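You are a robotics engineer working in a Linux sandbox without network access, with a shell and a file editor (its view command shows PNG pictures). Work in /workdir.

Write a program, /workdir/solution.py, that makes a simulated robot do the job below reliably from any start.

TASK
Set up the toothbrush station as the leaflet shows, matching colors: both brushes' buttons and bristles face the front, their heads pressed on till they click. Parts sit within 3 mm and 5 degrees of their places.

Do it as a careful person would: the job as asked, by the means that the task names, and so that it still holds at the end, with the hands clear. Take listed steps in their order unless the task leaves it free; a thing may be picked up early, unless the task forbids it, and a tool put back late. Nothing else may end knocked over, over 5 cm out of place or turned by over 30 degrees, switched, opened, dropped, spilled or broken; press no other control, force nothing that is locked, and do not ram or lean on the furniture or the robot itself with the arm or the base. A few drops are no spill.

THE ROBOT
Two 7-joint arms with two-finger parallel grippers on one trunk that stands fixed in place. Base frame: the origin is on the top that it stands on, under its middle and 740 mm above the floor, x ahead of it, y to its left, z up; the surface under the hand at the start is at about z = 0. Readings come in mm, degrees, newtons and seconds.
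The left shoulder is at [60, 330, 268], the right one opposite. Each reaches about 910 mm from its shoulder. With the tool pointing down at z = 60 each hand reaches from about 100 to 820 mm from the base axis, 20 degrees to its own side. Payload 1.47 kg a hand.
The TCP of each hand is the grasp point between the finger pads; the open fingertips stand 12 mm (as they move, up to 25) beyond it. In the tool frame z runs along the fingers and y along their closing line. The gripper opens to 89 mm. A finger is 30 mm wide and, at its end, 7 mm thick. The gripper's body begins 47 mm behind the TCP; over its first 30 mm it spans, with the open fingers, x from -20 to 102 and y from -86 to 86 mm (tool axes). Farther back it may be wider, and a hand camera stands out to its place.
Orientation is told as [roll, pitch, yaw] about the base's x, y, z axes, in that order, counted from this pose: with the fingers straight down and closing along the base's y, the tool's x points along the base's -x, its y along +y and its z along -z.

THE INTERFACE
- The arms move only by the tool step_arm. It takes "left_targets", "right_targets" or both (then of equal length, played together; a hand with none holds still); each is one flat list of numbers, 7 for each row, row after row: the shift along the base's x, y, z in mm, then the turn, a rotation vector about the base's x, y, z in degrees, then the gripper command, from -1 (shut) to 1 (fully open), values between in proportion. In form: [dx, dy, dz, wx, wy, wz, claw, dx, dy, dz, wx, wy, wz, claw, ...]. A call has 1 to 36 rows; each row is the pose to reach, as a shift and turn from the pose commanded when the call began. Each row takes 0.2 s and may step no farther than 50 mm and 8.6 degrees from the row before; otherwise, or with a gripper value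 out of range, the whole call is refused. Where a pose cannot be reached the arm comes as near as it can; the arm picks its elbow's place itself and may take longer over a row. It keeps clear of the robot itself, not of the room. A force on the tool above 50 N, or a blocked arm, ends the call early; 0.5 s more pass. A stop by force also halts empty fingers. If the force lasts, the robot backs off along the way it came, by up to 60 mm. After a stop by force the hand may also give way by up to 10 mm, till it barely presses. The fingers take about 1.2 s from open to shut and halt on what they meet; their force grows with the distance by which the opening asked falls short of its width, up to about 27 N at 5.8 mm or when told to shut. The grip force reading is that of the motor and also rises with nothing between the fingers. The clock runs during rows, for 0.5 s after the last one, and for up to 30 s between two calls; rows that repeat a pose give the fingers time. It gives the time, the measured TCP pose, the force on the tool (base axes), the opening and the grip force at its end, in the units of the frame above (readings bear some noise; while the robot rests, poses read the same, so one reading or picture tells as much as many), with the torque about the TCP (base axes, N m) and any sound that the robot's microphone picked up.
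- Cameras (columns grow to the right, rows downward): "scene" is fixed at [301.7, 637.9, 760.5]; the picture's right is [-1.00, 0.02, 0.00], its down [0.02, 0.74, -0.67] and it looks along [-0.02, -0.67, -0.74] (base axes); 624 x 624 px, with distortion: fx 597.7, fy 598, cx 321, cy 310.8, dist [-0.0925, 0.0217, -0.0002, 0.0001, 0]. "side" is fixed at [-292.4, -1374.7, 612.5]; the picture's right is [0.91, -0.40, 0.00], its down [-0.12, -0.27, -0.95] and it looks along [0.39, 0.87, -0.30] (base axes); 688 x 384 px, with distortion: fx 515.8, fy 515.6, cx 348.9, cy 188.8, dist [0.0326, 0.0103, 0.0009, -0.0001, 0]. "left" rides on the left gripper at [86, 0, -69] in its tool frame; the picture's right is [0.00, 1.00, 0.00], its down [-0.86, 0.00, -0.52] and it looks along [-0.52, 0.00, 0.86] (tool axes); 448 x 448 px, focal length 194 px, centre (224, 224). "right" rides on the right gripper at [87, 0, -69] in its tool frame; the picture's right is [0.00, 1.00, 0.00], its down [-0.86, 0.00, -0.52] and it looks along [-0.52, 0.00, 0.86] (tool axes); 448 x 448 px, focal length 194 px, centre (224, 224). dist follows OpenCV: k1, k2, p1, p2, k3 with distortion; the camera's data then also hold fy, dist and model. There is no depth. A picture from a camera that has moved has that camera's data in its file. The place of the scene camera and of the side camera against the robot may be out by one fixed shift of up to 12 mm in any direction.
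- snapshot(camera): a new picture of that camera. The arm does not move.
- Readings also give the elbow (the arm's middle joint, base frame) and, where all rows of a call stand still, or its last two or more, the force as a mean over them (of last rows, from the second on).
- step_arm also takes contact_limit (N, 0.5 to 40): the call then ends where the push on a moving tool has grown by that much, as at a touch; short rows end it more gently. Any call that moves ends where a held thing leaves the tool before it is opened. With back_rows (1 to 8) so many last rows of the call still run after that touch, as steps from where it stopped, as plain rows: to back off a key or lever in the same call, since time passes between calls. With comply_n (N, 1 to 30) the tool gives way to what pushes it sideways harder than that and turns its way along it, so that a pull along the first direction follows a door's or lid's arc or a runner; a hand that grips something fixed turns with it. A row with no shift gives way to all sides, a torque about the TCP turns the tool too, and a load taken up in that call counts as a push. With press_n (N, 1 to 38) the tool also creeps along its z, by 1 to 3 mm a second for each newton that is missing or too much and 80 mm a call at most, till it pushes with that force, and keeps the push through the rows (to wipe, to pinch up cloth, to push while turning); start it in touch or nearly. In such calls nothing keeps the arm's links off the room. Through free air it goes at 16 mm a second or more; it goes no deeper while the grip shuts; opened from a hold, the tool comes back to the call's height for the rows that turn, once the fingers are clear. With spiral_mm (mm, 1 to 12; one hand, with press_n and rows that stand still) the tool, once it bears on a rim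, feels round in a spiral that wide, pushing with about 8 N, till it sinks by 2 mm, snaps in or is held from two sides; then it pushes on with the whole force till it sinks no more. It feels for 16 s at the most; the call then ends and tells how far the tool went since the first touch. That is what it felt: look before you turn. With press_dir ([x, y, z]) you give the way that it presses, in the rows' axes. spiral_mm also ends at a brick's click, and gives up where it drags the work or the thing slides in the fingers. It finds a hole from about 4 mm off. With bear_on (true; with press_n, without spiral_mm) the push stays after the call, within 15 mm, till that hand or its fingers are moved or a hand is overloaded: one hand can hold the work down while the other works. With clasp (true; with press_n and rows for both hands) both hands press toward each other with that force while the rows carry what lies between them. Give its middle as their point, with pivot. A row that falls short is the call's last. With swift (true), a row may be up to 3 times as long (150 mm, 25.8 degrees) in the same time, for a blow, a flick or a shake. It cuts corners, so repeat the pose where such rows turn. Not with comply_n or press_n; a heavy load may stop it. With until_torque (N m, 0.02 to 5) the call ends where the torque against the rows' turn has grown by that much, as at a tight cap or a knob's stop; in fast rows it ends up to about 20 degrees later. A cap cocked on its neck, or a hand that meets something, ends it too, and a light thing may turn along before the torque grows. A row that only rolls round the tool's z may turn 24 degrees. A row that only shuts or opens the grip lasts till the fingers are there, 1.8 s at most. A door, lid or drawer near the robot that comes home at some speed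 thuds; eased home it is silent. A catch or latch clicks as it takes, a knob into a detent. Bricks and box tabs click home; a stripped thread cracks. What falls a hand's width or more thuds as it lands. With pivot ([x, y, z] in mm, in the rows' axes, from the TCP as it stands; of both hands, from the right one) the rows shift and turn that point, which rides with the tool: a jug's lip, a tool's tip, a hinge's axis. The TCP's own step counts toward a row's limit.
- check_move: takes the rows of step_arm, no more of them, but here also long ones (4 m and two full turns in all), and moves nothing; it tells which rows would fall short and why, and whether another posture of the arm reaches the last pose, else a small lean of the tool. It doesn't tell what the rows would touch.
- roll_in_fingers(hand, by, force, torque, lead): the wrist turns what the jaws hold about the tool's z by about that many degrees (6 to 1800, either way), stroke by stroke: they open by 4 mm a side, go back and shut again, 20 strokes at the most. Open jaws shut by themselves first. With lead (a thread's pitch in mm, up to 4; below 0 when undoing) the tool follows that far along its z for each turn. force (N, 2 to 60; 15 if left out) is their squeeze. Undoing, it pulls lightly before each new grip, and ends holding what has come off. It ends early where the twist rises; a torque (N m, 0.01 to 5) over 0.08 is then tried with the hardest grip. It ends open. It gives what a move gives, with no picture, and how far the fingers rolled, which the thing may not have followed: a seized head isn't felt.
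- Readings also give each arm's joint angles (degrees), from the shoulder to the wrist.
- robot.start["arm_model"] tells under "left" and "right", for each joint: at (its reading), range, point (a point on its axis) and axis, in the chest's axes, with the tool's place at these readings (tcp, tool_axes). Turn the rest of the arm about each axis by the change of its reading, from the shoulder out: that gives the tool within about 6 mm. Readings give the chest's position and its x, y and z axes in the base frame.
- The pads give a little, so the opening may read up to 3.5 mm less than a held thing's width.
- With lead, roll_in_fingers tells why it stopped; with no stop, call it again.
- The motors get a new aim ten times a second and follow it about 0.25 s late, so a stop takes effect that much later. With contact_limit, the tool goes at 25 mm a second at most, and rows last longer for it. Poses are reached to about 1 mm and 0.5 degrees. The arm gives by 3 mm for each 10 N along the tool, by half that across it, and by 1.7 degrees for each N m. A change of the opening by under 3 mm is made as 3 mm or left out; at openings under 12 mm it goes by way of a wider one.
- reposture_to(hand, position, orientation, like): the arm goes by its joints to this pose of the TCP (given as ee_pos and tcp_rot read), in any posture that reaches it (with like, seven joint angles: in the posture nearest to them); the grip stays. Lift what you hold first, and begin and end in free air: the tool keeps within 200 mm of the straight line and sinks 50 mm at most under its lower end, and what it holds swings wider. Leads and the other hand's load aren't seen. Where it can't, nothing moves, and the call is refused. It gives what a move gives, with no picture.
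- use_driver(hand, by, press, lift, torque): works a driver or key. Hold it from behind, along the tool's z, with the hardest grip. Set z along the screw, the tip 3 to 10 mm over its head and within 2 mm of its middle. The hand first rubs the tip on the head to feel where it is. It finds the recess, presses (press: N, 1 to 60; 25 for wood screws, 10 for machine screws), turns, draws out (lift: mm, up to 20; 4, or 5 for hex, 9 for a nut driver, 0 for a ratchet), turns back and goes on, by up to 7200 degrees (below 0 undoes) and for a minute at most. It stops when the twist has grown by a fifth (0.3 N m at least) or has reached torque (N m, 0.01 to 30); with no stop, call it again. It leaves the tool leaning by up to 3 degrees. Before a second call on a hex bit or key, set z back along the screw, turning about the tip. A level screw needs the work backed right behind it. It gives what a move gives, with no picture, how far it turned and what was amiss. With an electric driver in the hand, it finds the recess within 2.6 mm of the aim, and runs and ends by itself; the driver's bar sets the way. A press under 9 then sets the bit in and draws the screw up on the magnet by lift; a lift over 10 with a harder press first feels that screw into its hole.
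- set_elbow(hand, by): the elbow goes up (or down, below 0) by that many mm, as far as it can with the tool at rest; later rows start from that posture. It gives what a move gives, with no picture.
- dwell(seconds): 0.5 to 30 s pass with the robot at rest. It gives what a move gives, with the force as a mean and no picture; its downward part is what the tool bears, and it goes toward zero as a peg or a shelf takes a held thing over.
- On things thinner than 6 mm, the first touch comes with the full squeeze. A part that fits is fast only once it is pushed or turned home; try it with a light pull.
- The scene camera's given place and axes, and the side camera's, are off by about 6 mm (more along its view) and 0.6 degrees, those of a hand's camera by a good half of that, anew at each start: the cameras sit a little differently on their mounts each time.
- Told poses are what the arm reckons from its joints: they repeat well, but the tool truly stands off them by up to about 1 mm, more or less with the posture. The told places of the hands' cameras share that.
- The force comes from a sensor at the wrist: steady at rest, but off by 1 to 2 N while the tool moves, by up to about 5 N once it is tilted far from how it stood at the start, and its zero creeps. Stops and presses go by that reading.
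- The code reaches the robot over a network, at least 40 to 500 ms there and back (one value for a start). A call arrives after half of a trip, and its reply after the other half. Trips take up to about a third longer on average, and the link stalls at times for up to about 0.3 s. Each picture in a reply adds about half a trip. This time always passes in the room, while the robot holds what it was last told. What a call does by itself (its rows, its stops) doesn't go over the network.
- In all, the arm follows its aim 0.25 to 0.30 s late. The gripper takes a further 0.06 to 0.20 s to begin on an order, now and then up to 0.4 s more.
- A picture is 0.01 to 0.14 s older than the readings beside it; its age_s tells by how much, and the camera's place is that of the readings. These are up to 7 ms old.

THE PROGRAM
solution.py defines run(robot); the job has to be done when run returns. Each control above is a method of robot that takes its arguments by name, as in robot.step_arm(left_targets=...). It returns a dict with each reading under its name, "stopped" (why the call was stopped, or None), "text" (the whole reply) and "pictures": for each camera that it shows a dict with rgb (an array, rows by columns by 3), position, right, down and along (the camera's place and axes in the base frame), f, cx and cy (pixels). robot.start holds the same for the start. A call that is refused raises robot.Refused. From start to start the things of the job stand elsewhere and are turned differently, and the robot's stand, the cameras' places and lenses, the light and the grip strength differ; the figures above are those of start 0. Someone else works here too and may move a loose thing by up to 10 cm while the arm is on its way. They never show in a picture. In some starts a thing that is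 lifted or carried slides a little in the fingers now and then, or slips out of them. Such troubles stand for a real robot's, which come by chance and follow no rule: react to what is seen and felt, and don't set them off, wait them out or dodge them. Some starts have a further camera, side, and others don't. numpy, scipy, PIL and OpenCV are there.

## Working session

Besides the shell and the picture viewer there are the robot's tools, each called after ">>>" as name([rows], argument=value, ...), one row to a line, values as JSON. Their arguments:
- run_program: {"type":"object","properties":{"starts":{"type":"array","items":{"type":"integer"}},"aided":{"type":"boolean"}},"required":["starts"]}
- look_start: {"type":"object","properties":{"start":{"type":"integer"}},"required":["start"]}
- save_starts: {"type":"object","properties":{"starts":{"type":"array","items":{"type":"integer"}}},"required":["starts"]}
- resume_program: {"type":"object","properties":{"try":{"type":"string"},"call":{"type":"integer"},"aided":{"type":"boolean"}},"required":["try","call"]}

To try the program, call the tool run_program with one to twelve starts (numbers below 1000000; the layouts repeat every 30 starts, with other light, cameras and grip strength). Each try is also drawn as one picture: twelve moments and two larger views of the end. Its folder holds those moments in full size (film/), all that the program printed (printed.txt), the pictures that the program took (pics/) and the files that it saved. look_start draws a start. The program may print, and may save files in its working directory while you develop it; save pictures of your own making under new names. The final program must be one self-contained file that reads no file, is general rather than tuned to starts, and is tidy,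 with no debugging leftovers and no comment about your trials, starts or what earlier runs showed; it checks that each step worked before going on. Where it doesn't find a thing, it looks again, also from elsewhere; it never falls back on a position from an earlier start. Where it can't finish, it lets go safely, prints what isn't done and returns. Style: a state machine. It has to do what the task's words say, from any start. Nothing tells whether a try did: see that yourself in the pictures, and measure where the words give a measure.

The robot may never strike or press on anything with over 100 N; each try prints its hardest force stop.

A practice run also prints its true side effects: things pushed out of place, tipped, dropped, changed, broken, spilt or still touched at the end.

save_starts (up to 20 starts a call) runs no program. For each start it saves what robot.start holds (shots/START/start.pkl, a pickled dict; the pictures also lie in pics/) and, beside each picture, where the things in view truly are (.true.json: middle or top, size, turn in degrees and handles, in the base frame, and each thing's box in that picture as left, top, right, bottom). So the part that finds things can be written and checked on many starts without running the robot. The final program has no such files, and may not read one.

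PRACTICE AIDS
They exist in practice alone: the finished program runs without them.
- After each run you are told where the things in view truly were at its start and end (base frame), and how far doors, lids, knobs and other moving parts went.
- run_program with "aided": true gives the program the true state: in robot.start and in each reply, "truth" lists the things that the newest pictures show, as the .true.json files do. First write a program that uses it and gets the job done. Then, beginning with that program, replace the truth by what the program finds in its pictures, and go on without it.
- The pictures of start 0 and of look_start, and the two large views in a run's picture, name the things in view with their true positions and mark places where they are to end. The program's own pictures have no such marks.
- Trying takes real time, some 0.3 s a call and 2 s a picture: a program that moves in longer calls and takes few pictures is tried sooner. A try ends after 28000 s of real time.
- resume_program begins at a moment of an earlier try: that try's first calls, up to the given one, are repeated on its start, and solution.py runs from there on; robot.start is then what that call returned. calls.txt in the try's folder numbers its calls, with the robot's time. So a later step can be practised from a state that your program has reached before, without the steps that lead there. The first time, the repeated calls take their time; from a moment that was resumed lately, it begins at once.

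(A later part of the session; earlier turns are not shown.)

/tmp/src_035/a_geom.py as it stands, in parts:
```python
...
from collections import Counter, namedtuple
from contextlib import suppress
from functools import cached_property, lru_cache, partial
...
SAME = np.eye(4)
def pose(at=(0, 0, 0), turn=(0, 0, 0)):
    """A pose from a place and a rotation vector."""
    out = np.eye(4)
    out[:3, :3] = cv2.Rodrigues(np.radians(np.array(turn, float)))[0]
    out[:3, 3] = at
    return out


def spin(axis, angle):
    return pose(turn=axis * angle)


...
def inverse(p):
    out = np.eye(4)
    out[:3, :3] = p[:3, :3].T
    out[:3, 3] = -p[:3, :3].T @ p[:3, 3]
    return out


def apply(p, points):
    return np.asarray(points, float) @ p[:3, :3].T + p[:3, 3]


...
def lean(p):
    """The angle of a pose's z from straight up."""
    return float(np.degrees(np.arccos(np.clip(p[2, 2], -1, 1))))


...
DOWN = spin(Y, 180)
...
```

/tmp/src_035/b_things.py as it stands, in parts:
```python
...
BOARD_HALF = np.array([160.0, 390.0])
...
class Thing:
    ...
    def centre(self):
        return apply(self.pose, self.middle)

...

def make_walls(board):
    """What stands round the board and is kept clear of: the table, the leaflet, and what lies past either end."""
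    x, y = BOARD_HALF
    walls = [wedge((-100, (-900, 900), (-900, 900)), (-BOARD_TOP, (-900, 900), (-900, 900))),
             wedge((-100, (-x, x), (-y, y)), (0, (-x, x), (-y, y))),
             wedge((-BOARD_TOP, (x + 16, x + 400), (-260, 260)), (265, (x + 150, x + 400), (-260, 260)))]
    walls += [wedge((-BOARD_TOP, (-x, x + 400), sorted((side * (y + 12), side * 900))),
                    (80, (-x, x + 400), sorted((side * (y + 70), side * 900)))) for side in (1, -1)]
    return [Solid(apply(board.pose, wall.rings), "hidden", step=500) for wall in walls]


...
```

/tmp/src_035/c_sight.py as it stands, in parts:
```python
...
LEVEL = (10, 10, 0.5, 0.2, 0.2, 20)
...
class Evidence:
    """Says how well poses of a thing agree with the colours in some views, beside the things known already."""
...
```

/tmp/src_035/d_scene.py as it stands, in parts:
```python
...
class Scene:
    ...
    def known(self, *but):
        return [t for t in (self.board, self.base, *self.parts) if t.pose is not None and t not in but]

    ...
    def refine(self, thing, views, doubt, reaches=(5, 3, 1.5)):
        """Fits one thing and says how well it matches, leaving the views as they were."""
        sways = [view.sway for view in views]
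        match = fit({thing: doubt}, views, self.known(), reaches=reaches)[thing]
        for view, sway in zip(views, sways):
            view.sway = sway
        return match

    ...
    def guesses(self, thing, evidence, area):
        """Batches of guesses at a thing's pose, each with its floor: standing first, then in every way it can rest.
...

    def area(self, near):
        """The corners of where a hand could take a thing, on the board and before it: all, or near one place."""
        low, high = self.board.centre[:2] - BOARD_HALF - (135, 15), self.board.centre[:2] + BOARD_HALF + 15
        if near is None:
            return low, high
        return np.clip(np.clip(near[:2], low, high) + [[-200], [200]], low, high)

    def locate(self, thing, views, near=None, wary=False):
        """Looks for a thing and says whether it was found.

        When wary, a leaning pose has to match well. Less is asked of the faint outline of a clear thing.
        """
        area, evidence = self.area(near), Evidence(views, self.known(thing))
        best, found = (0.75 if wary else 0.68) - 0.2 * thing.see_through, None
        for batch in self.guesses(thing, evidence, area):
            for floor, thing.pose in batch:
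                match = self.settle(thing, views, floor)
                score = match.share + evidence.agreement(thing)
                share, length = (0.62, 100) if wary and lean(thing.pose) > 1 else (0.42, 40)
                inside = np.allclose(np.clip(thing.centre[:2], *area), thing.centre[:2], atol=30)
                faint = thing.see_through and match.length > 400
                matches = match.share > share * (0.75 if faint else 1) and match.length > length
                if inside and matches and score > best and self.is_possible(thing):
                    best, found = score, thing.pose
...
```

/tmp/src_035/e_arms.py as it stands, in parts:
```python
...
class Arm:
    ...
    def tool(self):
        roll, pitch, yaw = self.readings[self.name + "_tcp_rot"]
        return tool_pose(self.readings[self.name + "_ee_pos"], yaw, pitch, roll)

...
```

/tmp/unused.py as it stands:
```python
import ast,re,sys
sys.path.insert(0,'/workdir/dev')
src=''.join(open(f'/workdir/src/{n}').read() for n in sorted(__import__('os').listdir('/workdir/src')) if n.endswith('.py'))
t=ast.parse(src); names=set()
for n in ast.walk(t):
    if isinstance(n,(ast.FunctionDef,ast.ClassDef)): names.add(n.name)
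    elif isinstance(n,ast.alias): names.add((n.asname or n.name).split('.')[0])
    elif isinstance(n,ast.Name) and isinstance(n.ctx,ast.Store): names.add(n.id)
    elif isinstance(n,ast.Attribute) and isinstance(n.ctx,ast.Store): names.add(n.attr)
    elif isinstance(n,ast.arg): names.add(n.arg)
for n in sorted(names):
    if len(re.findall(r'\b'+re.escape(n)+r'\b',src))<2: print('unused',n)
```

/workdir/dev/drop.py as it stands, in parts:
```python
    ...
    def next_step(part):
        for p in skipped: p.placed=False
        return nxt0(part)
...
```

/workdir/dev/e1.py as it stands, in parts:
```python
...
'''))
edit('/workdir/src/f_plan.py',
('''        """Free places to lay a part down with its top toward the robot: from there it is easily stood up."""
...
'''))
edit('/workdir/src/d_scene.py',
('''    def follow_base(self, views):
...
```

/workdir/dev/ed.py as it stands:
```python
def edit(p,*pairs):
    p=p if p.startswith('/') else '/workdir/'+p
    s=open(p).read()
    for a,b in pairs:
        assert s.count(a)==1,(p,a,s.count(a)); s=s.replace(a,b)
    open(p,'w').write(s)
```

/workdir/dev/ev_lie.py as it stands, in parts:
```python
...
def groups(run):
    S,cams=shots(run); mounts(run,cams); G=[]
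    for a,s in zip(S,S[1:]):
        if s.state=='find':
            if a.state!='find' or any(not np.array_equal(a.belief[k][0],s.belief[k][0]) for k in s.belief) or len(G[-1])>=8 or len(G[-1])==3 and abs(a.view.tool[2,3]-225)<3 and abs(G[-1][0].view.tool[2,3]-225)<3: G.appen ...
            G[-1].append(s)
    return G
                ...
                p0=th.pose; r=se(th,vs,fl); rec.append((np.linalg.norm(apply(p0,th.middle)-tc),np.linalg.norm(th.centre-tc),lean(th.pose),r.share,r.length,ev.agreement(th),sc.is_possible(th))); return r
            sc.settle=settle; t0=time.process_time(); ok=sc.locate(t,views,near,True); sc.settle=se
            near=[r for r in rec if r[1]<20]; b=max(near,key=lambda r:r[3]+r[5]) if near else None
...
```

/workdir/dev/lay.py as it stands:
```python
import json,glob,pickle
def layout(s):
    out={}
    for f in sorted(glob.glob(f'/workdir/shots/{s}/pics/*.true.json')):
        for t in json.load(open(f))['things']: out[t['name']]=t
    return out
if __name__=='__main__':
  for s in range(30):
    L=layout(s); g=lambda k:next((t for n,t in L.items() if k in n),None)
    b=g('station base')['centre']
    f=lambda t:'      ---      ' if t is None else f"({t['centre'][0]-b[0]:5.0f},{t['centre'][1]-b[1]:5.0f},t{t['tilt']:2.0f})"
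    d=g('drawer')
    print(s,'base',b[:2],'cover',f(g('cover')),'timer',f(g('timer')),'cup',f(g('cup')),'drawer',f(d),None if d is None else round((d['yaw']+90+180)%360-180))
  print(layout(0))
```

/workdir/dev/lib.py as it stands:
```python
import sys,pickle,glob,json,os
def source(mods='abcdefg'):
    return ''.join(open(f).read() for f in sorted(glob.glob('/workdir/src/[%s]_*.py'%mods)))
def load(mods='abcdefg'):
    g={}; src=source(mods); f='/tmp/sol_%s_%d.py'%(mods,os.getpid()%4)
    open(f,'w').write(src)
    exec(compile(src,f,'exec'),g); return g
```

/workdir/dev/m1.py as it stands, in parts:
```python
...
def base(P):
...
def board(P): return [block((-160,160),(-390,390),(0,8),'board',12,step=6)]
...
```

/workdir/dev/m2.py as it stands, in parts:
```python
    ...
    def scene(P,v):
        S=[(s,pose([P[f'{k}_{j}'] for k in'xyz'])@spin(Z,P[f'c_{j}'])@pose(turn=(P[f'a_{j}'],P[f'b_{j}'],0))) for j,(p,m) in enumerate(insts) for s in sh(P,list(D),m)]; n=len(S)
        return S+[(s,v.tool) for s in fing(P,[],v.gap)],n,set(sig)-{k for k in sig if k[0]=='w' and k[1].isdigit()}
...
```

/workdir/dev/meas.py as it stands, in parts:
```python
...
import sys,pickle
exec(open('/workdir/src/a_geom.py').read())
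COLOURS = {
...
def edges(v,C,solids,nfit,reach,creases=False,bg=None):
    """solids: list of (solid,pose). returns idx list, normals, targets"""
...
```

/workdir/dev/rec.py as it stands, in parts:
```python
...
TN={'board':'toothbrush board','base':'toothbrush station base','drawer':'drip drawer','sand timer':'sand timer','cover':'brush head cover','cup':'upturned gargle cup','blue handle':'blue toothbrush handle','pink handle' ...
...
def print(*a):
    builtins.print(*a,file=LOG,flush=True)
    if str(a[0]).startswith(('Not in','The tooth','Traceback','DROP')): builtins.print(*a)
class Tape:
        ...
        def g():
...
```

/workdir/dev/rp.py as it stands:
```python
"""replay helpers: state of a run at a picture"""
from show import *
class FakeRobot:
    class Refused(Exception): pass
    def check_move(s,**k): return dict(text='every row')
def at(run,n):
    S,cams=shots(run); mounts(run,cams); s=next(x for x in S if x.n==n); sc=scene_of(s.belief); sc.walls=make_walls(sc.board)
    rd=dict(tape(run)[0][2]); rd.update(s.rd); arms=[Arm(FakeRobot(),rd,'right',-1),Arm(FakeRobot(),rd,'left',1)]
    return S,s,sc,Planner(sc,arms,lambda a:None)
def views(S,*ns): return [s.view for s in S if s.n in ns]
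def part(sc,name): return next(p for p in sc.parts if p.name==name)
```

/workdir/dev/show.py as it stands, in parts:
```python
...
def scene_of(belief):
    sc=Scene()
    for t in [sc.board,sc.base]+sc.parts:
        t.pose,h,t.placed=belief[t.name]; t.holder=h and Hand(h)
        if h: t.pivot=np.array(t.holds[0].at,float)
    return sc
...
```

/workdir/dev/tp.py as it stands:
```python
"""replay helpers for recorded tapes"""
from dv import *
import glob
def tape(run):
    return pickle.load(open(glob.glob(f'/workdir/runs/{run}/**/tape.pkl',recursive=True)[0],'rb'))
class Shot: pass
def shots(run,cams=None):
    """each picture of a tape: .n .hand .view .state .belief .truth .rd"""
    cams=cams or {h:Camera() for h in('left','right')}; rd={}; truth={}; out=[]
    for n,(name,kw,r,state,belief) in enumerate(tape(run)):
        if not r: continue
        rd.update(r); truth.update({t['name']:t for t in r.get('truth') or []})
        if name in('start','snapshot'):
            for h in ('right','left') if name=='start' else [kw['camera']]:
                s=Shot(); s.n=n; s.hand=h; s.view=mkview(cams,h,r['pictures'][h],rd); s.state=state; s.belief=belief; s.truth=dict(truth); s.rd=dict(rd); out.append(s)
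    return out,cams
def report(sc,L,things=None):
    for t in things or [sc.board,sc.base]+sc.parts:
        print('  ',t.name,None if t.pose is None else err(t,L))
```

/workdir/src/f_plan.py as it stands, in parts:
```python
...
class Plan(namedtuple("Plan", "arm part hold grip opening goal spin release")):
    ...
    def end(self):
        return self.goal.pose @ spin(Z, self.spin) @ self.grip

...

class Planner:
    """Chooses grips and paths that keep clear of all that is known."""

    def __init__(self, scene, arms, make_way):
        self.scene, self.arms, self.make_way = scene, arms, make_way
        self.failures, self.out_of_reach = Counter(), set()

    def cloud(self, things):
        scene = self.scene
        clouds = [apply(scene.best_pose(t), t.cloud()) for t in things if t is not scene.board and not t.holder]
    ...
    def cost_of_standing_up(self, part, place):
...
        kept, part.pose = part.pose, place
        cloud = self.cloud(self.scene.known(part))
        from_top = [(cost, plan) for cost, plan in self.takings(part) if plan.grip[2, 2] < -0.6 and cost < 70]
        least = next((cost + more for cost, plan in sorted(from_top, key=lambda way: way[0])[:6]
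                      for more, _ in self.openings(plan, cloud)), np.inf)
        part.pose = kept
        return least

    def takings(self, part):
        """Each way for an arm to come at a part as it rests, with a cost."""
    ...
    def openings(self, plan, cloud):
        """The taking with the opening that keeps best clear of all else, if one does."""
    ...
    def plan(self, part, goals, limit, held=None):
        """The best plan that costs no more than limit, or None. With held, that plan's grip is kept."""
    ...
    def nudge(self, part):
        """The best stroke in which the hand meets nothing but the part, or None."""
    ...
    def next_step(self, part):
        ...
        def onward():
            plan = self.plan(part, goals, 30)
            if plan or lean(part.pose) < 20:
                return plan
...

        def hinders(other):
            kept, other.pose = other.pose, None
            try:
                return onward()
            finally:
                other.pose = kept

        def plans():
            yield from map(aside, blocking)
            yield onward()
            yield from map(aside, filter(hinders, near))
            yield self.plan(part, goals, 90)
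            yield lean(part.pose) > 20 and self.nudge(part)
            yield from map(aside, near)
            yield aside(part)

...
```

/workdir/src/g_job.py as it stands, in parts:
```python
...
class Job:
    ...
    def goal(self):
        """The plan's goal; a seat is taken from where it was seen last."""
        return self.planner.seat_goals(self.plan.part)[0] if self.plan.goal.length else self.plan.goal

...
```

View /tmp/m.png

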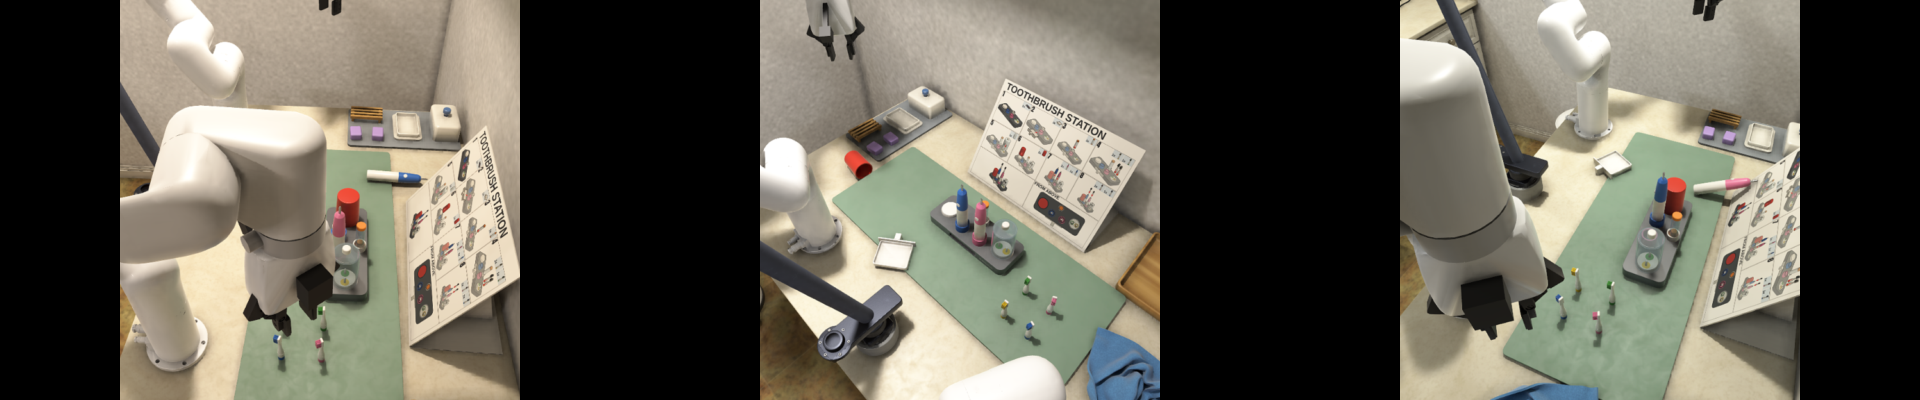

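```bash
cd /workdir/dev; export OMP_NUM_THREADS=1; cat > p.py <<'E'
from ed import edit
edit('src/d_scene.py',
('''    def area(self, near):
        """The corners of where a hand could take a thing, on the board and before it: all, or near one place."""
        low, high = self.board.centre[:2] - BOARD_HALF - (135, 15), self.board.centre[:2] + BOARD_HALF + 15
''','''    def area(self, near, margin=15):
        """The corners of where to search, on the board, before it and by a margin round it: all, or near one place."""
        low, high = self.board.centre[:2] - BOARD_HALF - (135, margin), self.board.centre[:2] + BOARD_HALF + margin
'''),
('''        When wary, a leaning pose has to match well. Less is asked of the faint outline of a clear thing.
        """
        area, evidence = self.area(near), Evidence(views, self.known(thing))
''','''        When wary, a leaning pose has to match well. Less is asked of the faint outline of a clear thing.
        A part that was lost may have fallen past the board's edges.
        """
        areas = [self.area(near)] + [self.area(near, 90)] * (thing in self.last_seen and thing is not self.base)
        evidence = Evidence(views, self.known(thing))
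'''),
("""        for batch in self.guesses(thing, evidence, area):
""","""        for area, batch in ((area, batch) for area in areas for batch in self.guesses(thing, evidence, area)):
"""))
edit('src/f_plan.py',
("""        def plans():
""","""        def past_the_ends():
            kept, self.scene.walls = self.scene.walls, self.scene.walls[:-2]
            try:
                return onward()
            finally:
                self.scene.walls = kept

        def plans():
"""),
("""            yield lean(part.pose) > 20 and self.nudge(part)
""","""            yield lean(part.pose) > 20 and self.nudge(part)
            yield past_the_ends()
"""))
E
python p.py; cd ..; python dev/build.py; cd dev; sed -i 's/sc.settle=settle; t0/sc.last_seen[t]=SAME; sc.settle=settle; t0/' ev_lie.py; python ev_lie.py 038_start305 038_start327 038_start307 2>&1 | cut -c1-200;  awk 'length>120' ../src/*
```

```text
2224 lines
start305 #208 3 blue handle [532. 186.  22.] 90 in FOUND [-0.2 -0.4  1.2] lean 90 | near 1.3 lean 90 0.92/851 0.59 True 2.0s
start305 #242 8 blue handle [532. 186.  22.] 90 in FOUND [ 0.5 -0.1  0.4] lean 90 | near 0.6 lean 90 0.96/777 0.41 True 4.9s
start327 #166 3 pink handle [512. 174.  55.] 65 in FOUND [ 0.  -0.2  0.2] lean 64 | near 0.2 lean 64 0.92/912 0.53 True 2.1s
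start327 #200 8 pink handle [512. 174.  55.] 65 in FOUND [ 0.3 -0.6  0.6] lean 65 | near 0.9 lean 65 0.90/779 0.47 True 4.8s
start307 #142 3 cup [282. 453.  27.] 91 OUT FOUND [-1.6  0.7  1.5] lean 92 | near 5.6 lean 83 0.81/494 0.63 True 0.8s
```

```bash
cd /workdir/dev; export OMP_NUM_THREADS=1; cat > p.py <<'E'
from rp import *
from ev_lie import groups
for run,n,name in (('038_start305',208,'blue handle'),('038_start327',166,'pink handle'),('038_start307',142,'cup')):
    S,s,sc,pl=at(run,n); t=part(sc,name); g=next(g for g in groups(run) if g[-1].n==n); vs=[x.view for x in g]
    sc.last_seen[t]=SAME; print(sc.locate(t,vs,np.mean([v.tool[:3,3] for v in vs],0),True)); t0=time.process_time()
    for k in range(5):
        p=pl.next_step(t)
        if not p: print('no plan'); break
        q=p.part; tl=q.pose@p.grip
        print(run,q.name,p.arm.name,'hold',p.hold.at[2],'at',tl[:3,3].round(),'pitch %.0f tilt %.2f'%(lean(tl@DOWN),tl[2,1]),'open',p.opening,'->',apply(p.goal.pose,q.middle).round(),round(lean(p.goal.pose)),'pitch %.0f tilt %.2f'%(lean(p.end@DOWN),p.end[2,1]),'SEAT' if p.goal.length else '','%.1fs'%(time.process_time()-t0))
        q.pose=p.goal.pose@spin(Z,p.spin)
        if p.goal.length: break
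E
python p.py
```

```text
True
038_start305 blue handle left hold 66 at [515. 187.  40.] pitch 3 tilt -0.05 open 44 -> [418. 200.  24.] 90 pitch 3 tilt -0.05  4.4s
038_start305 blue handle left hold 128 at [380. 238.  40.] pitch 45 tilt -0.05 open 40.4 -> [418. 200.  92.] 0 pitch 45 tilt -0.00  5.4s
038_start305 blue handle left hold 128 at [419. 200. 149.] pitch 0 tilt 0.00 open 40.4 -> [380. -50. 117.] 0 pitch 0 tilt -0.00 SEAT 5.9s
True
038_start327 pink handle left hold 66 at [503. 174.  64.] pitch 21 tilt -0.15 open 44 -> [338. 190.  90.] 0 pitch 45 tilt -0.00  1.6s
038_start327 pink handle left hold 128 at [339. 190. 148.] pitch 0 tilt 0.00 open 40.4 -> [380. -61. 117.] 0 pitch 0 tilt -0.00 SEAT 2.0s
True
038_start307 cup left hold 48 at [282. 470.  33.] pitch 62 tilt -0.00 open 70.5 -> [347. 113.  74.] 0 pitch 30 tilt -0.00 SEAT 13.6s
```

```bash
cd /workdir/dev; export OMP_NUM_THREADS=1; cp p.py /tmp/p_plan.py; cat > p.py <<'E'
from ed import edit
edit('src/a_geom.py',("from contextlib import suppress","from contextlib import contextmanager, suppress"))
edit('src/b_things.py',
("def make_walls(board):","def make_walls(board, past=0):"),
("sorted((side * (y + 12), side * 900))","sorted((side * (y + past + 12), side * 900))"),
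("""sorted((side * (y + 70), side * 900)))) for side in (1, -1)]""","""sorted((side * (y + past + 70), side * 900)))) for side in (1, -1)]"""))
edit('src/f_plan.py',
("""class Planner:
""",'''@contextmanager
def supposing(owner, name, value):
    """Gives an attribute another value for as long as a plan is thought through."""
    kept = getattr(owner, name)
    setattr(owner, name, value)
    try:
        yield
    finally:
        setattr(owner, name, kept)


class Planner:
'''),
("""        kept, part.pose = part.pose, place
        cloud = self.cloud(self.scene.known(part))
        from_top = [(cost, plan) for cost, plan in self.takings(part) if plan.grip[2, 2] < -0.6 and cost < 70]
        least = next((cost + more for cost, plan in sorted(from_top, key=lambda way: way[0])[:6]
                      for more, _ in self.openings(plan, cloud)), np.inf)
        part.pose = kept
        return least
""","""        cloud = self.cloud(self.scene.known(part))
        with supposing(part, "pose", place):
            from_top = [(cost, plan) for cost, plan in self.takings(part) if plan.grip[2, 2] < -0.6 and cost < 70]
            return next((cost + more for cost, plan in sorted(from_top, key=lambda way: way[0])[:6]
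                         for more, _ in self.openings(plan, cloud)), np.inf)
"""),
("""            kept, other.pose = other.pose, None
            try:
                return onward()
            finally:
                other.pose = kept

        def past_the_ends():
            kept, self.scene.walls = self.scene.walls, self.scene.walls[:-2]
            try:
                return onward()
            finally:
                self.scene.walls = kept
""","""            with supposing(other, "pose", None):
                return onward()

        def past_the_ends():
            with supposing(self.scene, "walls", make_walls(self.scene.board, 90)):
                return onward()
"""))
E
python p.py; cd ..; python dev/build.py; cd dev; python /tmp/p_plan.py 2>&1 || (cp /tmp/p_plan.py p.py; python p.py);  awk 'length>120' ../src/*
```

```text
2227 lines
Traceback (most recent call last):
  File "/tmp/p_plan.py", line 1, in <module>
    from rp import *
ModuleNotFoundError: No module named 'rp'
True
038_start305 blue handle left hold 66 at [515. 187.  40.] pitch 3 tilt -0.05 open 44 -> [418. 200.  24.] 90 pitch 3 tilt -0.05  4.4s
038_start305 blue handle left hold 128 at [380. 238.  40.] pitch 45 tilt -0.05 open 40.4 -> [418. 200.  92.] 0 pitch 45 tilt -0.00  5.3s
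038_start305 blue handle left hold 128 at [419. 200. 149.] pitch 0 tilt 0.00 open 40.4 -> [380. -50. 117.] 0 pitch 0 tilt -0.00 SEAT 5.8s
True
038_start327 pink handle left hold 66 at [503. 174.  64.] pitch 21 tilt -0.15 open 44 -> [338. 190.  90.] 0 pitch 45 tilt -0.00  1.5s
038_start327 pink handle left hold 128 at [339. 190. 148.] pitch 0 tilt 0.00 open 40.4 -> [380. -61. 117.] 0 pitch 0 tilt -0.00 SEAT 1.9s
True
038_start307 cup left hold 48 at [281. 462.  38.] pitch 2 tilt -0.00 open 70.5 -> [367. 341.  37.] 90 pitch 0 tilt -0.00  19.0s
038_start307 cup left hold 48 at [367. 354.  46.] pitch 30 tilt -0.00 open 70.5 -> [347. 113.  74.] 0 pitch 60 tilt -0.00 SEAT 19.7s
```

```bash
cd /workdir/dev; export OMP_NUM_THREADS=1; cat > ev_false.py <<'E'
from ev_lie import *
for run in sys.argv[1:]:
  seen=set()
  for g in groups(run):
    s=g[-1]
    if len(s.belief)<12 or len(g)>3: continue
    sc=scene_of(s.belief); sc.walls=make_walls(sc.board); views=[x.view for x in g]; c=np.mean([x.tool[:3,3] for x in views],0)
    key=(*np.round(c/100),len(g))
    if key in seen or sc.base.pose is None: continue
    seen.add(key)
    for t in sc.parts:
        tr=s.truth[TN[t.name]]; tc=np.array(tr['centre'])
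        if t.holder or (abs(tc-c)[:2]<210).all(): continue
        p0,pl=t.pose,t.placed; t.pose=None; t.placed=False; sc.last_seen[t]=SAME
        ok=sc.locate(t,views,c,False)
        if ok and np.linalg.norm(t.centre-tc)>8:
            m=sc.refine(t,views,LEVEL,(1.5,)); loc=apply(inverse(sc.board.pose),t.centre).round(); l=lean(t.pose); t.pose=None
            print(run,s.n,t.name,'FALSE at',loc,'lean %.0f share %.2f/%.0f'%(l,*m),'wary too' if sc.locate(t,views,c,True) else '',flush=True)
        else: print('ok',flush=True)
        t.pose,t.placed=p0,pl
E
(timeout 540 python ev_false.py 038_start318 038_start301 038_start305 038_start307 034_start214 034_start211 > /tmp/o1.txt 2>&1 &) ; timeout 540 python ev_false.py 038_start312 038_start316 038_start322 038_start327 034_start218 034_start223 > /tmp/o2.txt 2>&1; sleep 20; cat /tmp/o1.txt /tmp/o2.txt | sort | uniq -c
```

```text
      1 038_start301 96 sand timer FALSE at [ 180. -392.    7.] lean 98 share 0.46/361 
      1 038_start305 208 blue head FALSE at [149. 255.  11.] lean 100 share 0.44/455 
      1 038_start322 130 cover FALSE at [ 71. 137.  58.] lean 85 share 0.50/69 
      1 038_start327 166 pink head FALSE at [132. 193.  36.] lean 120 share 0.46/488 
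      1 038_start327 56 pink head FALSE at [ 72. 186.  65.] lean 0 share 0.73/30 
    289 ok
```

```bash
cd /workdir/dev; export OMP_NUM_THREADS=1; cat > p.py <<'E'
from dv import *
for s in range(30):
    L=layout(s); b=np.array(L['toothbrush board']['centre']); l=L.get('toothbrush station leaflet')
    if l: print(s,(np.array(l['centre'])-b).round(),l['size'],l['yaw'],l.get('tilt'),end=' | ')
E
python p.py | cut -c1-900; python show.py 038_start327 158 162 166 x1.4
```

```text
0 [282. -19. 122.] [420.0, 193.0, 265.0] -90.0 0 | 1 [282. -38. 122.] [420.0, 193.0, 265.0] -89.0 0 | 2 [282. -38. 122.] [420.0, 193.0, 265.0] -88.0 0 | 3 [292. -71. 122.] [420.0, 193.0, 265.0] -91.0 0 | 4 [277.   4. 122.] [420.0, 193.0, 265.0] -89.0 0 | 5 [282. -23. 122.] [420.0, 193.0, 265.0] -92.0 0 | 6 [282. -20. 122.] [420.0, 193.0, 265.0] -90.0 0 | 7 [295. -30. 122.] [420.0, 193.0, 265.0] -90.0 0 | 8 [277. -82. 122.] [420.0, 193.0, 265.0] -91.0 0 | 9 [283.  -7. 122.] [420.0, 193.0, 265.0] -92.0 0 | 10 [282. -20. 122.] [420.0, 193.0, 265.0] -90.0 0 | 11 [289. -10. 122.] [420.0, 193.0, 265.0] -88.0 0 | 12 [276.  -4. 122.] [420.0, 193.0, 265.0] -91.0 0 | 13 [286. -16. 122.] [420.0, 193.0, 265.0] -88.0 0 | 14 [284. -96. 122.] [420.0, 193.0, 265.0] -88.0 0 | 15 [283.   3. 122.] [420.0, 193.0, 265.0] -92.0 0 | 16 [289. -30. 122.] [420.0, 193.0, 265.0] -89.0 0 | 17 [275.   1. 122.] [420.0
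```

View /tmp/m.png

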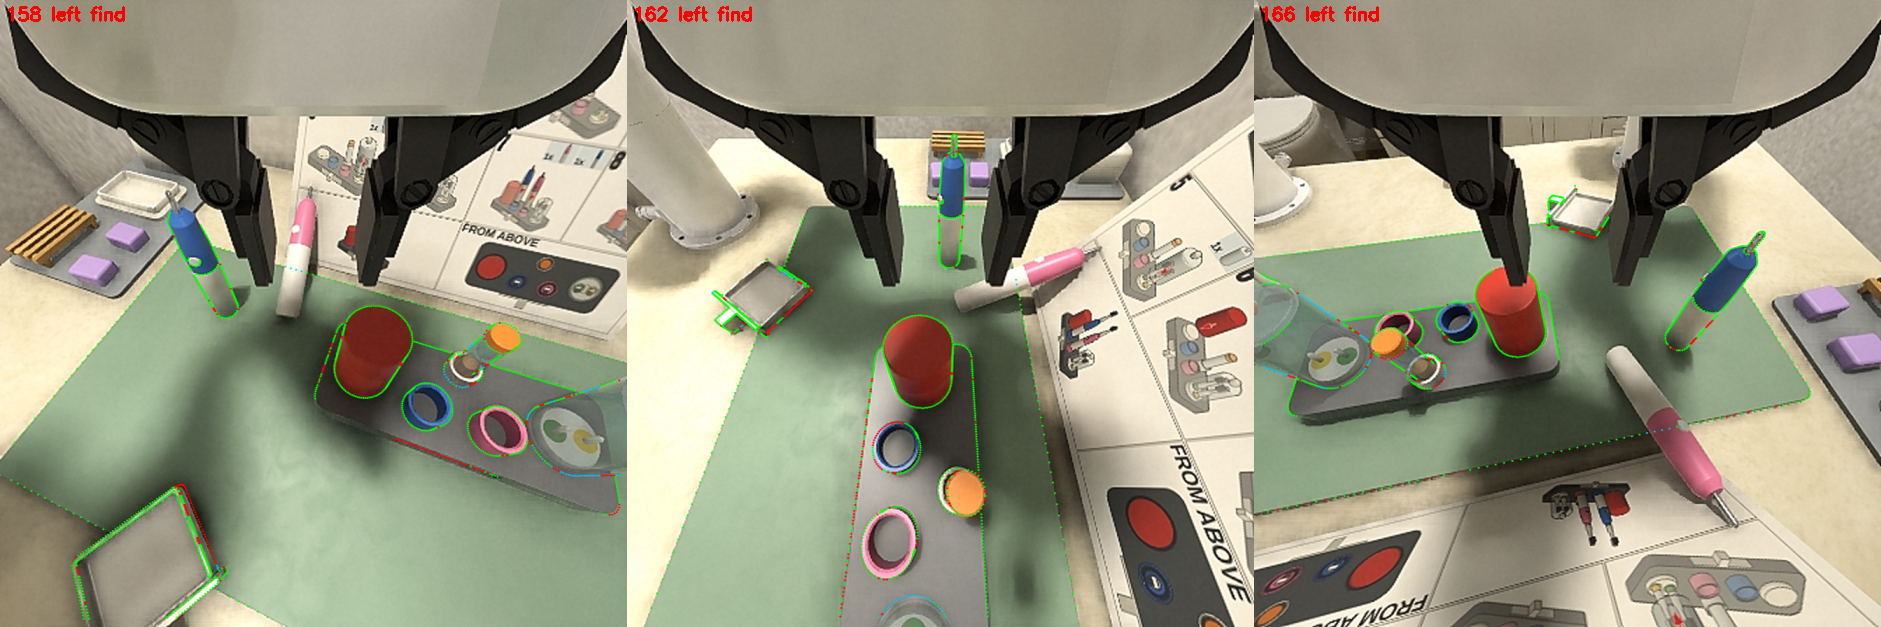

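```bash
cd /workdir; awk 'length>120' src/* | head; python /tmp/unused.py; wc -l src/*; cat dev/build.py
```

```text
   192 src/a_geom.py
   193 src/b_things.py
   426 src/c_sight.py
   324 src/d_scene.py
   158 src/e_arms.py
   414 src/f_plan.py
   446 src/g_job.py
  2153 total
import sys; from lib import *
src=source()
if sys.argv[1:]!=['final']: src+=open('/workdir/dev/rec.py').read()
if sys.argv[1:2]==['drop']: src+=open('/workdir/dev/drop.py').read()+'\nDROPS='+sys.argv[2]+'\n'
open('/workdir/solution.py','w').write(src); print(len(src.splitlines()),'lines')
```

```bash
cd /workdir; diff -ru /tmp/src_035 src | head -300
```

```text
diff -ru /tmp/src_035/a_geom.py src/a_geom.py
--- /tmp/src_035/a_geom.py	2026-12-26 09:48:44.311407253 +0000
+++ src/a_geom.py	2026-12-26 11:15:19.656210896 +0000
@@ -3,7 +3,7 @@
 import itertools
 import re
 from collections import Counter, namedtuple
-from contextlib import suppress
+from contextlib import contextmanager, suppress
 from functools import cached_property, lru_cache, partial
 
 import cv2
diff -ru /tmp/src_035/b_things.py src/b_things.py
--- /tmp/src_035/b_things.py	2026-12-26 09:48:44.311540823 +0000
+++ src/b_things.py	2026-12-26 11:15:19.656966066 +0000
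@@ -78,14 +78,14 @@
         return [np.concatenate(column) for column in zip(*found)]
 
 
-def make_walls(board):
+def make_walls(board, past=0):
     """What stands round the board and is kept clear of: the table, the leaflet, and what lies past either end."""
     x, y = BOARD_HALF
     walls = [wedge((-100, (-900, 900), (-900, 900)), (-BOARD_TOP, (-900, 900), (-900, 900))),
              wedge((-100, (-x, x), (-y, y)), (0, (-x, x), (-y, y))),
              wedge((-BOARD_TOP, (x + 16, x + 400), (-260, 260)), (265, (x + 150, x + 400), (-260, 260)))]
-    walls += [wedge((-BOARD_TOP, (-x, x + 400), sorted((side * (y + 12), side * 900))),
-                    (80, (-x, x + 400), sorted((side * (y + 70), side * 900)))) for side in (1, -1)]
+    walls += [wedge((-BOARD_TOP, (-x, x + 400), sorted((side * (y + past + 12), side * 900))),
+                    (80, (-x, x + 400), sorted((side * (y + past + 70), side * 900)))) for side in (1, -1)]
     return [Solid(apply(board.pose, wall.rings), "hidden", step=500) for wall in walls]
 
 
diff -ru /tmp/src_035/d_scene.py src/d_scene.py
--- /tmp/src_035/d_scene.py	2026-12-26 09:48:44.311497223 +0000
+++ src/d_scene.py	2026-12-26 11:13:42.297428959 +0000
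@@ -172,9 +172,9 @@
                 yield [(floor, evidence.improved(thing, guess, (8, 8, 0, 0, 0, 10)))
                        for _, floor, guess in found if lean(guess) > 45]
 
-    def area(self, near):
-        """The corners of where a hand could take a thing, on the board and before it: all, or near one place."""
-        low, high = self.board.centre[:2] - BOARD_HALF - (135, 15), self.board.centre[:2] + BOARD_HALF + 15
+    def area(self, near, margin=15):
+        """The corners of where to search, on the board, before it and by a margin round it: all, or near one place."""
+        low, high = self.board.centre[:2] - BOARD_HALF - (135, margin), self.board.centre[:2] + BOARD_HALF + margin
         if near is None:
             return low, high
         return np.clip(np.clip(near[:2], low, high) + [[-200], [200]], low, high)
@@ -183,10 +183,12 @@
         """Looks for a thing and says whether it was found.
 
         When wary, a leaning pose has to match well. Less is asked of the faint outline of a clear thing.
+        A part that was lost may have fallen past the board's edges.
         """
-        area, evidence = self.area(near), Evidence(views, self.known(thing))
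+        areas = [self.area(near)] + [self.area(near, 90)] * (thing in self.last_seen and thing is not self.base)
+        evidence = Evidence(views, self.known(thing))
         best, found = (0.75 if wary else 0.68) - 0.2 * thing.see_through, None
-        for batch in self.guesses(thing, evidence, area):
+        for area, batch in ((area, batch) for area in areas for batch in self.guesses(thing, evidence, area)):
             for floor, thing.pose in batch:
                 match = self.settle(thing, views, floor)
                 score = match.share + evidence.agreement(thing)
diff -ru /tmp/src_035/f_plan.py src/f_plan.py
--- /tmp/src_035/f_plan.py	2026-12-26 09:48:44.311618503 +0000
+++ src/f_plan.py	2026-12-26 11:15:19.657763136 +0000
@@ -87,6 +87,17 @@
     return max(0, 9 - clearance)
 
 
+@contextmanager
+def supposing(owner, name, value):
+    """Gives an attribute another value for as long as a plan is thought through."""
+    kept = getattr(owner, name)
+    setattr(owner, name, value)
+    try:
+        yield
+    finally:
+        setattr(owner, name, kept)
+
+
 class Planner:
     """Chooses grips and paths that keep clear of all that is known."""
 
@@ -143,7 +154,10 @@
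         return [Goal(self.scene.stage_pose(part), -Z, 0, 20, 0, [0])]
 
     def free_goals(self, part, near, turn=SAME, shunned=()):
-        """Free places on the board to set a part down, turned like this and away from the shunned points."""
+        """Free places on the board to set a part down, turned like this and away from the shunned points.
+
+        What lies may roll, and is better kept from the board's edges.
+        """
         grid = np.array([(x, y, 0) for x in range(-120, 121, 20) for y in range(-340, 341, 20)])
         spots = apply(self.scene.board.pose, grid)
         lane = apply(self.scene.base.pose, [(x, y, 0) for x in (-90, -130) for y in (-50, 0, 50)])
@@ -151,6 +165,7 @@
         size = np.ptp(apply(turn, part.corners)[:, :2], axis=0).max()
         room = np.linalg.norm(spots[:, None, :2] - taken, axis=2).min(1) - size / 2
         costs = np.where(room > 25, np.maximum(0, 70 - room) / 3 + np.linalg.norm(spots - near, axis=1) / 40, np.inf)
+        costs += np.maximum(0, 100 - (BOARD_HALF - abs(grid[:, :2])).min(1)) / 8 * (lean(turn) > 45)
         for point in shunned:
             costs[np.linalg.norm((spots - point)[:, :2], axis=1) < 140] = np.inf
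         rest = pose((*-apply(turn, part.middle)[:2], 0.5 - apply(turn, part.corners)[:, 2].min())) @ turn
@@ -162,22 +177,21 @@
         return goals
 
     def lying_goals(self, part, near):
-        """Free places and ways to lay a part down from which it can then be stood up."""
+        """Free places and ways to lay a part down, the cheaper the more easily it can then be stood up."""
         place = part.holder.tool @ part.pose if part.holder else part.pose
         roll = np.degrees(np.arctan2(place[2, 1], -place[2, 0])) * (45 < lean(place) < 135) * part.faced
         turns = [spin(Z, way) @ spin(Y, 90) @ spin(Z, roll) for way in (180, 135, 225, 90, 270)]
-        return [goal for turn in turns for goal in self.free_goals(part, near, turn)
-                if (distance(goal.pose, place) > 40 or angle_between(goal.pose, place) > 30)
-                and self.can_stand_up(part, goal.pose)]
-
-    def can_stand_up(self, part, place):
-        """Whether an arm has room to take a part at this pose from its top end."""
-        kept, part.pose = part.pose, place
+        return [goal._replace(cost=goal.cost + self.cost_of_standing_up(part, goal.pose) / 2)
+                for turn in turns for goal in self.free_goals(part, near, turn)
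+                if distance(goal.pose, place) > 40 or angle_between(goal.pose, place) > 30]
+
+    def cost_of_standing_up(self, part, place):
+        """What it costs to take a part at this pose from its top end; inf if no arm has room for that."""
         cloud = self.cloud(self.scene.known(part))
-        from_top = [(cost, plan) for cost, plan in self.takings(part) if plan.grip[2, 2] < -0.6 and cost < 70]
-        found = any(list(self.openings(plan, cloud)) for _, plan in sorted(from_top, key=lambda way: way[0])[:6])
-        part.pose = kept
-        return found
+        with supposing(part, "pose", place):
+            from_top = [(cost, plan) for cost, plan in self.takings(part) if plan.grip[2, 2] < -0.6 and cost < 70]
+            return next((cost + more for cost, plan in sorted(from_top, key=lambda way: way[0])[:6]
+                         for more, _ in self.openings(plan, cloud)), np.inf)
 
     def takings(self, part):
         """Each way for an arm to come at a part as it rests, with a cost."""
@@ -377,14 +391,15 @@
             plan = self.plan(part, goals, 30)
             if plan or lean(part.pose) < 20:
                 return plan
-            return aside(part, 85) or self.plan(part, self.lying_goals(part, part.centre), 120)
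+            return aside(part, 85) or self.plan(part, self.lying_goals(part, part.centre), 140)
 
         def hinders(other):
-            kept, other.pose = other.pose, None
-            try:
+            with supposing(other, "pose", None):
+                return onward()
+
+        def past_the_ends():
+            with supposing(self.scene, "walls", make_walls(self.scene.board, 90)):
                 return onward()
-            finally:
-                other.pose = kept
 
         def plans():
             yield from map(aside, blocking)
@@ -392,6 +407,7 @@
             yield from map(aside, filter(hinders, near))
             yield self.plan(part, goals, 90)
             yield lean(part.pose) > 20 and self.nudge(part)
+            yield past_the_ends()
             yield from map(aside, near)
             yield aside(part)
 
diff -ru /tmp/src_035/g_job.py src/g_job.py
--- /tmp/src_035/g_job.py	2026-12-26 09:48:44.311638363 +0000
+++ src/g_job.py	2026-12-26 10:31:08.469128059 +0000
@@ -303,7 +303,7 @@
             self.lower()
             self.scene.forget(part)
             return self.choose
-        plans = (planner.plan(part, goals(part, place[:3, 3]), 120, plan)
+        plans = (planner.plan(part, goals(part, place[:3, 3]), 140, plan)
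                  for goals in (planner.free_goals, planner.lying_goals))
         self.plan = next(filter(None, plans), plan._replace(goal=as_held[0], spin=0))
         return self.carry
```

```bash
export OMP_NUM_THREADS=1; cd /workdir/dev; python build.py; timeout 500 python mock.py 18 2>&1 | tail -15; python build.py final; cd ..; python -c "import ast;ast.parse(open('solution.py').read())"; grep -n "open(\|truth\|print(" solution.py
```

```text
2227 lines
  419 verify     0.2s  | blue head err [-0.6  0.3 -0.9] lean 0.3 spin 0.0
  419 choose     0.2s pink head right hold z68 pick [ -0.   -0.1 -65.6  71.1 229.3] place [ -0.    0.  -90.  130.6 416.4] open 30 rel 28 SEAT
  426 approach   0.2s  | pink head err [-0.2  0.  -0.7] lean 0.0 spin -0.6
  430 grasp      0.0s 
  435 carry      0.1s 
  436 align      0.3s  | pink head err [ 0.1  0.2 -0.7] lean 0.1 spin 0.0
  439 insert     0.0s 
  440 press      0.0s 
  443 release    0.0s 
  444 verify     0.2s  | pink head err [ 0.2  0.  -0.7] lean 0.3 spin -0.0
  444 choose     0.0s pink head right hold z68 pick [  0.3   0.2 -90.1 130.4 415.9] place [ -0.    0.  -90.  130.6 416.4] open 30 rel 28 SEAT
  449 inspect    0.6s 
The toothbrush station is set up.
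  454 finish     0.0s 
START 18  0 ok [] sim 454 pics 70 calls 154 cpu 34 
2153 lines
1375:def fingerprint(tool):
1575:        keys = [(arm, fingerprint(tool)) for tool in (start, end)]
1604:                key = fingerprint(plan.end), plan.hold
2137:        print("Not in place: " + ", ".join(left) if left else "The toothbrush station is set up.")
```

```bash
cd /workdir; cp solution.py /tmp/solution_039.py; rm -rf /tmp/src_039; cp -r src /tmp/src_039; md5sum solution.py
```

```text
acb96e4749912003e7f275d5b6ef7873  solution.py
```

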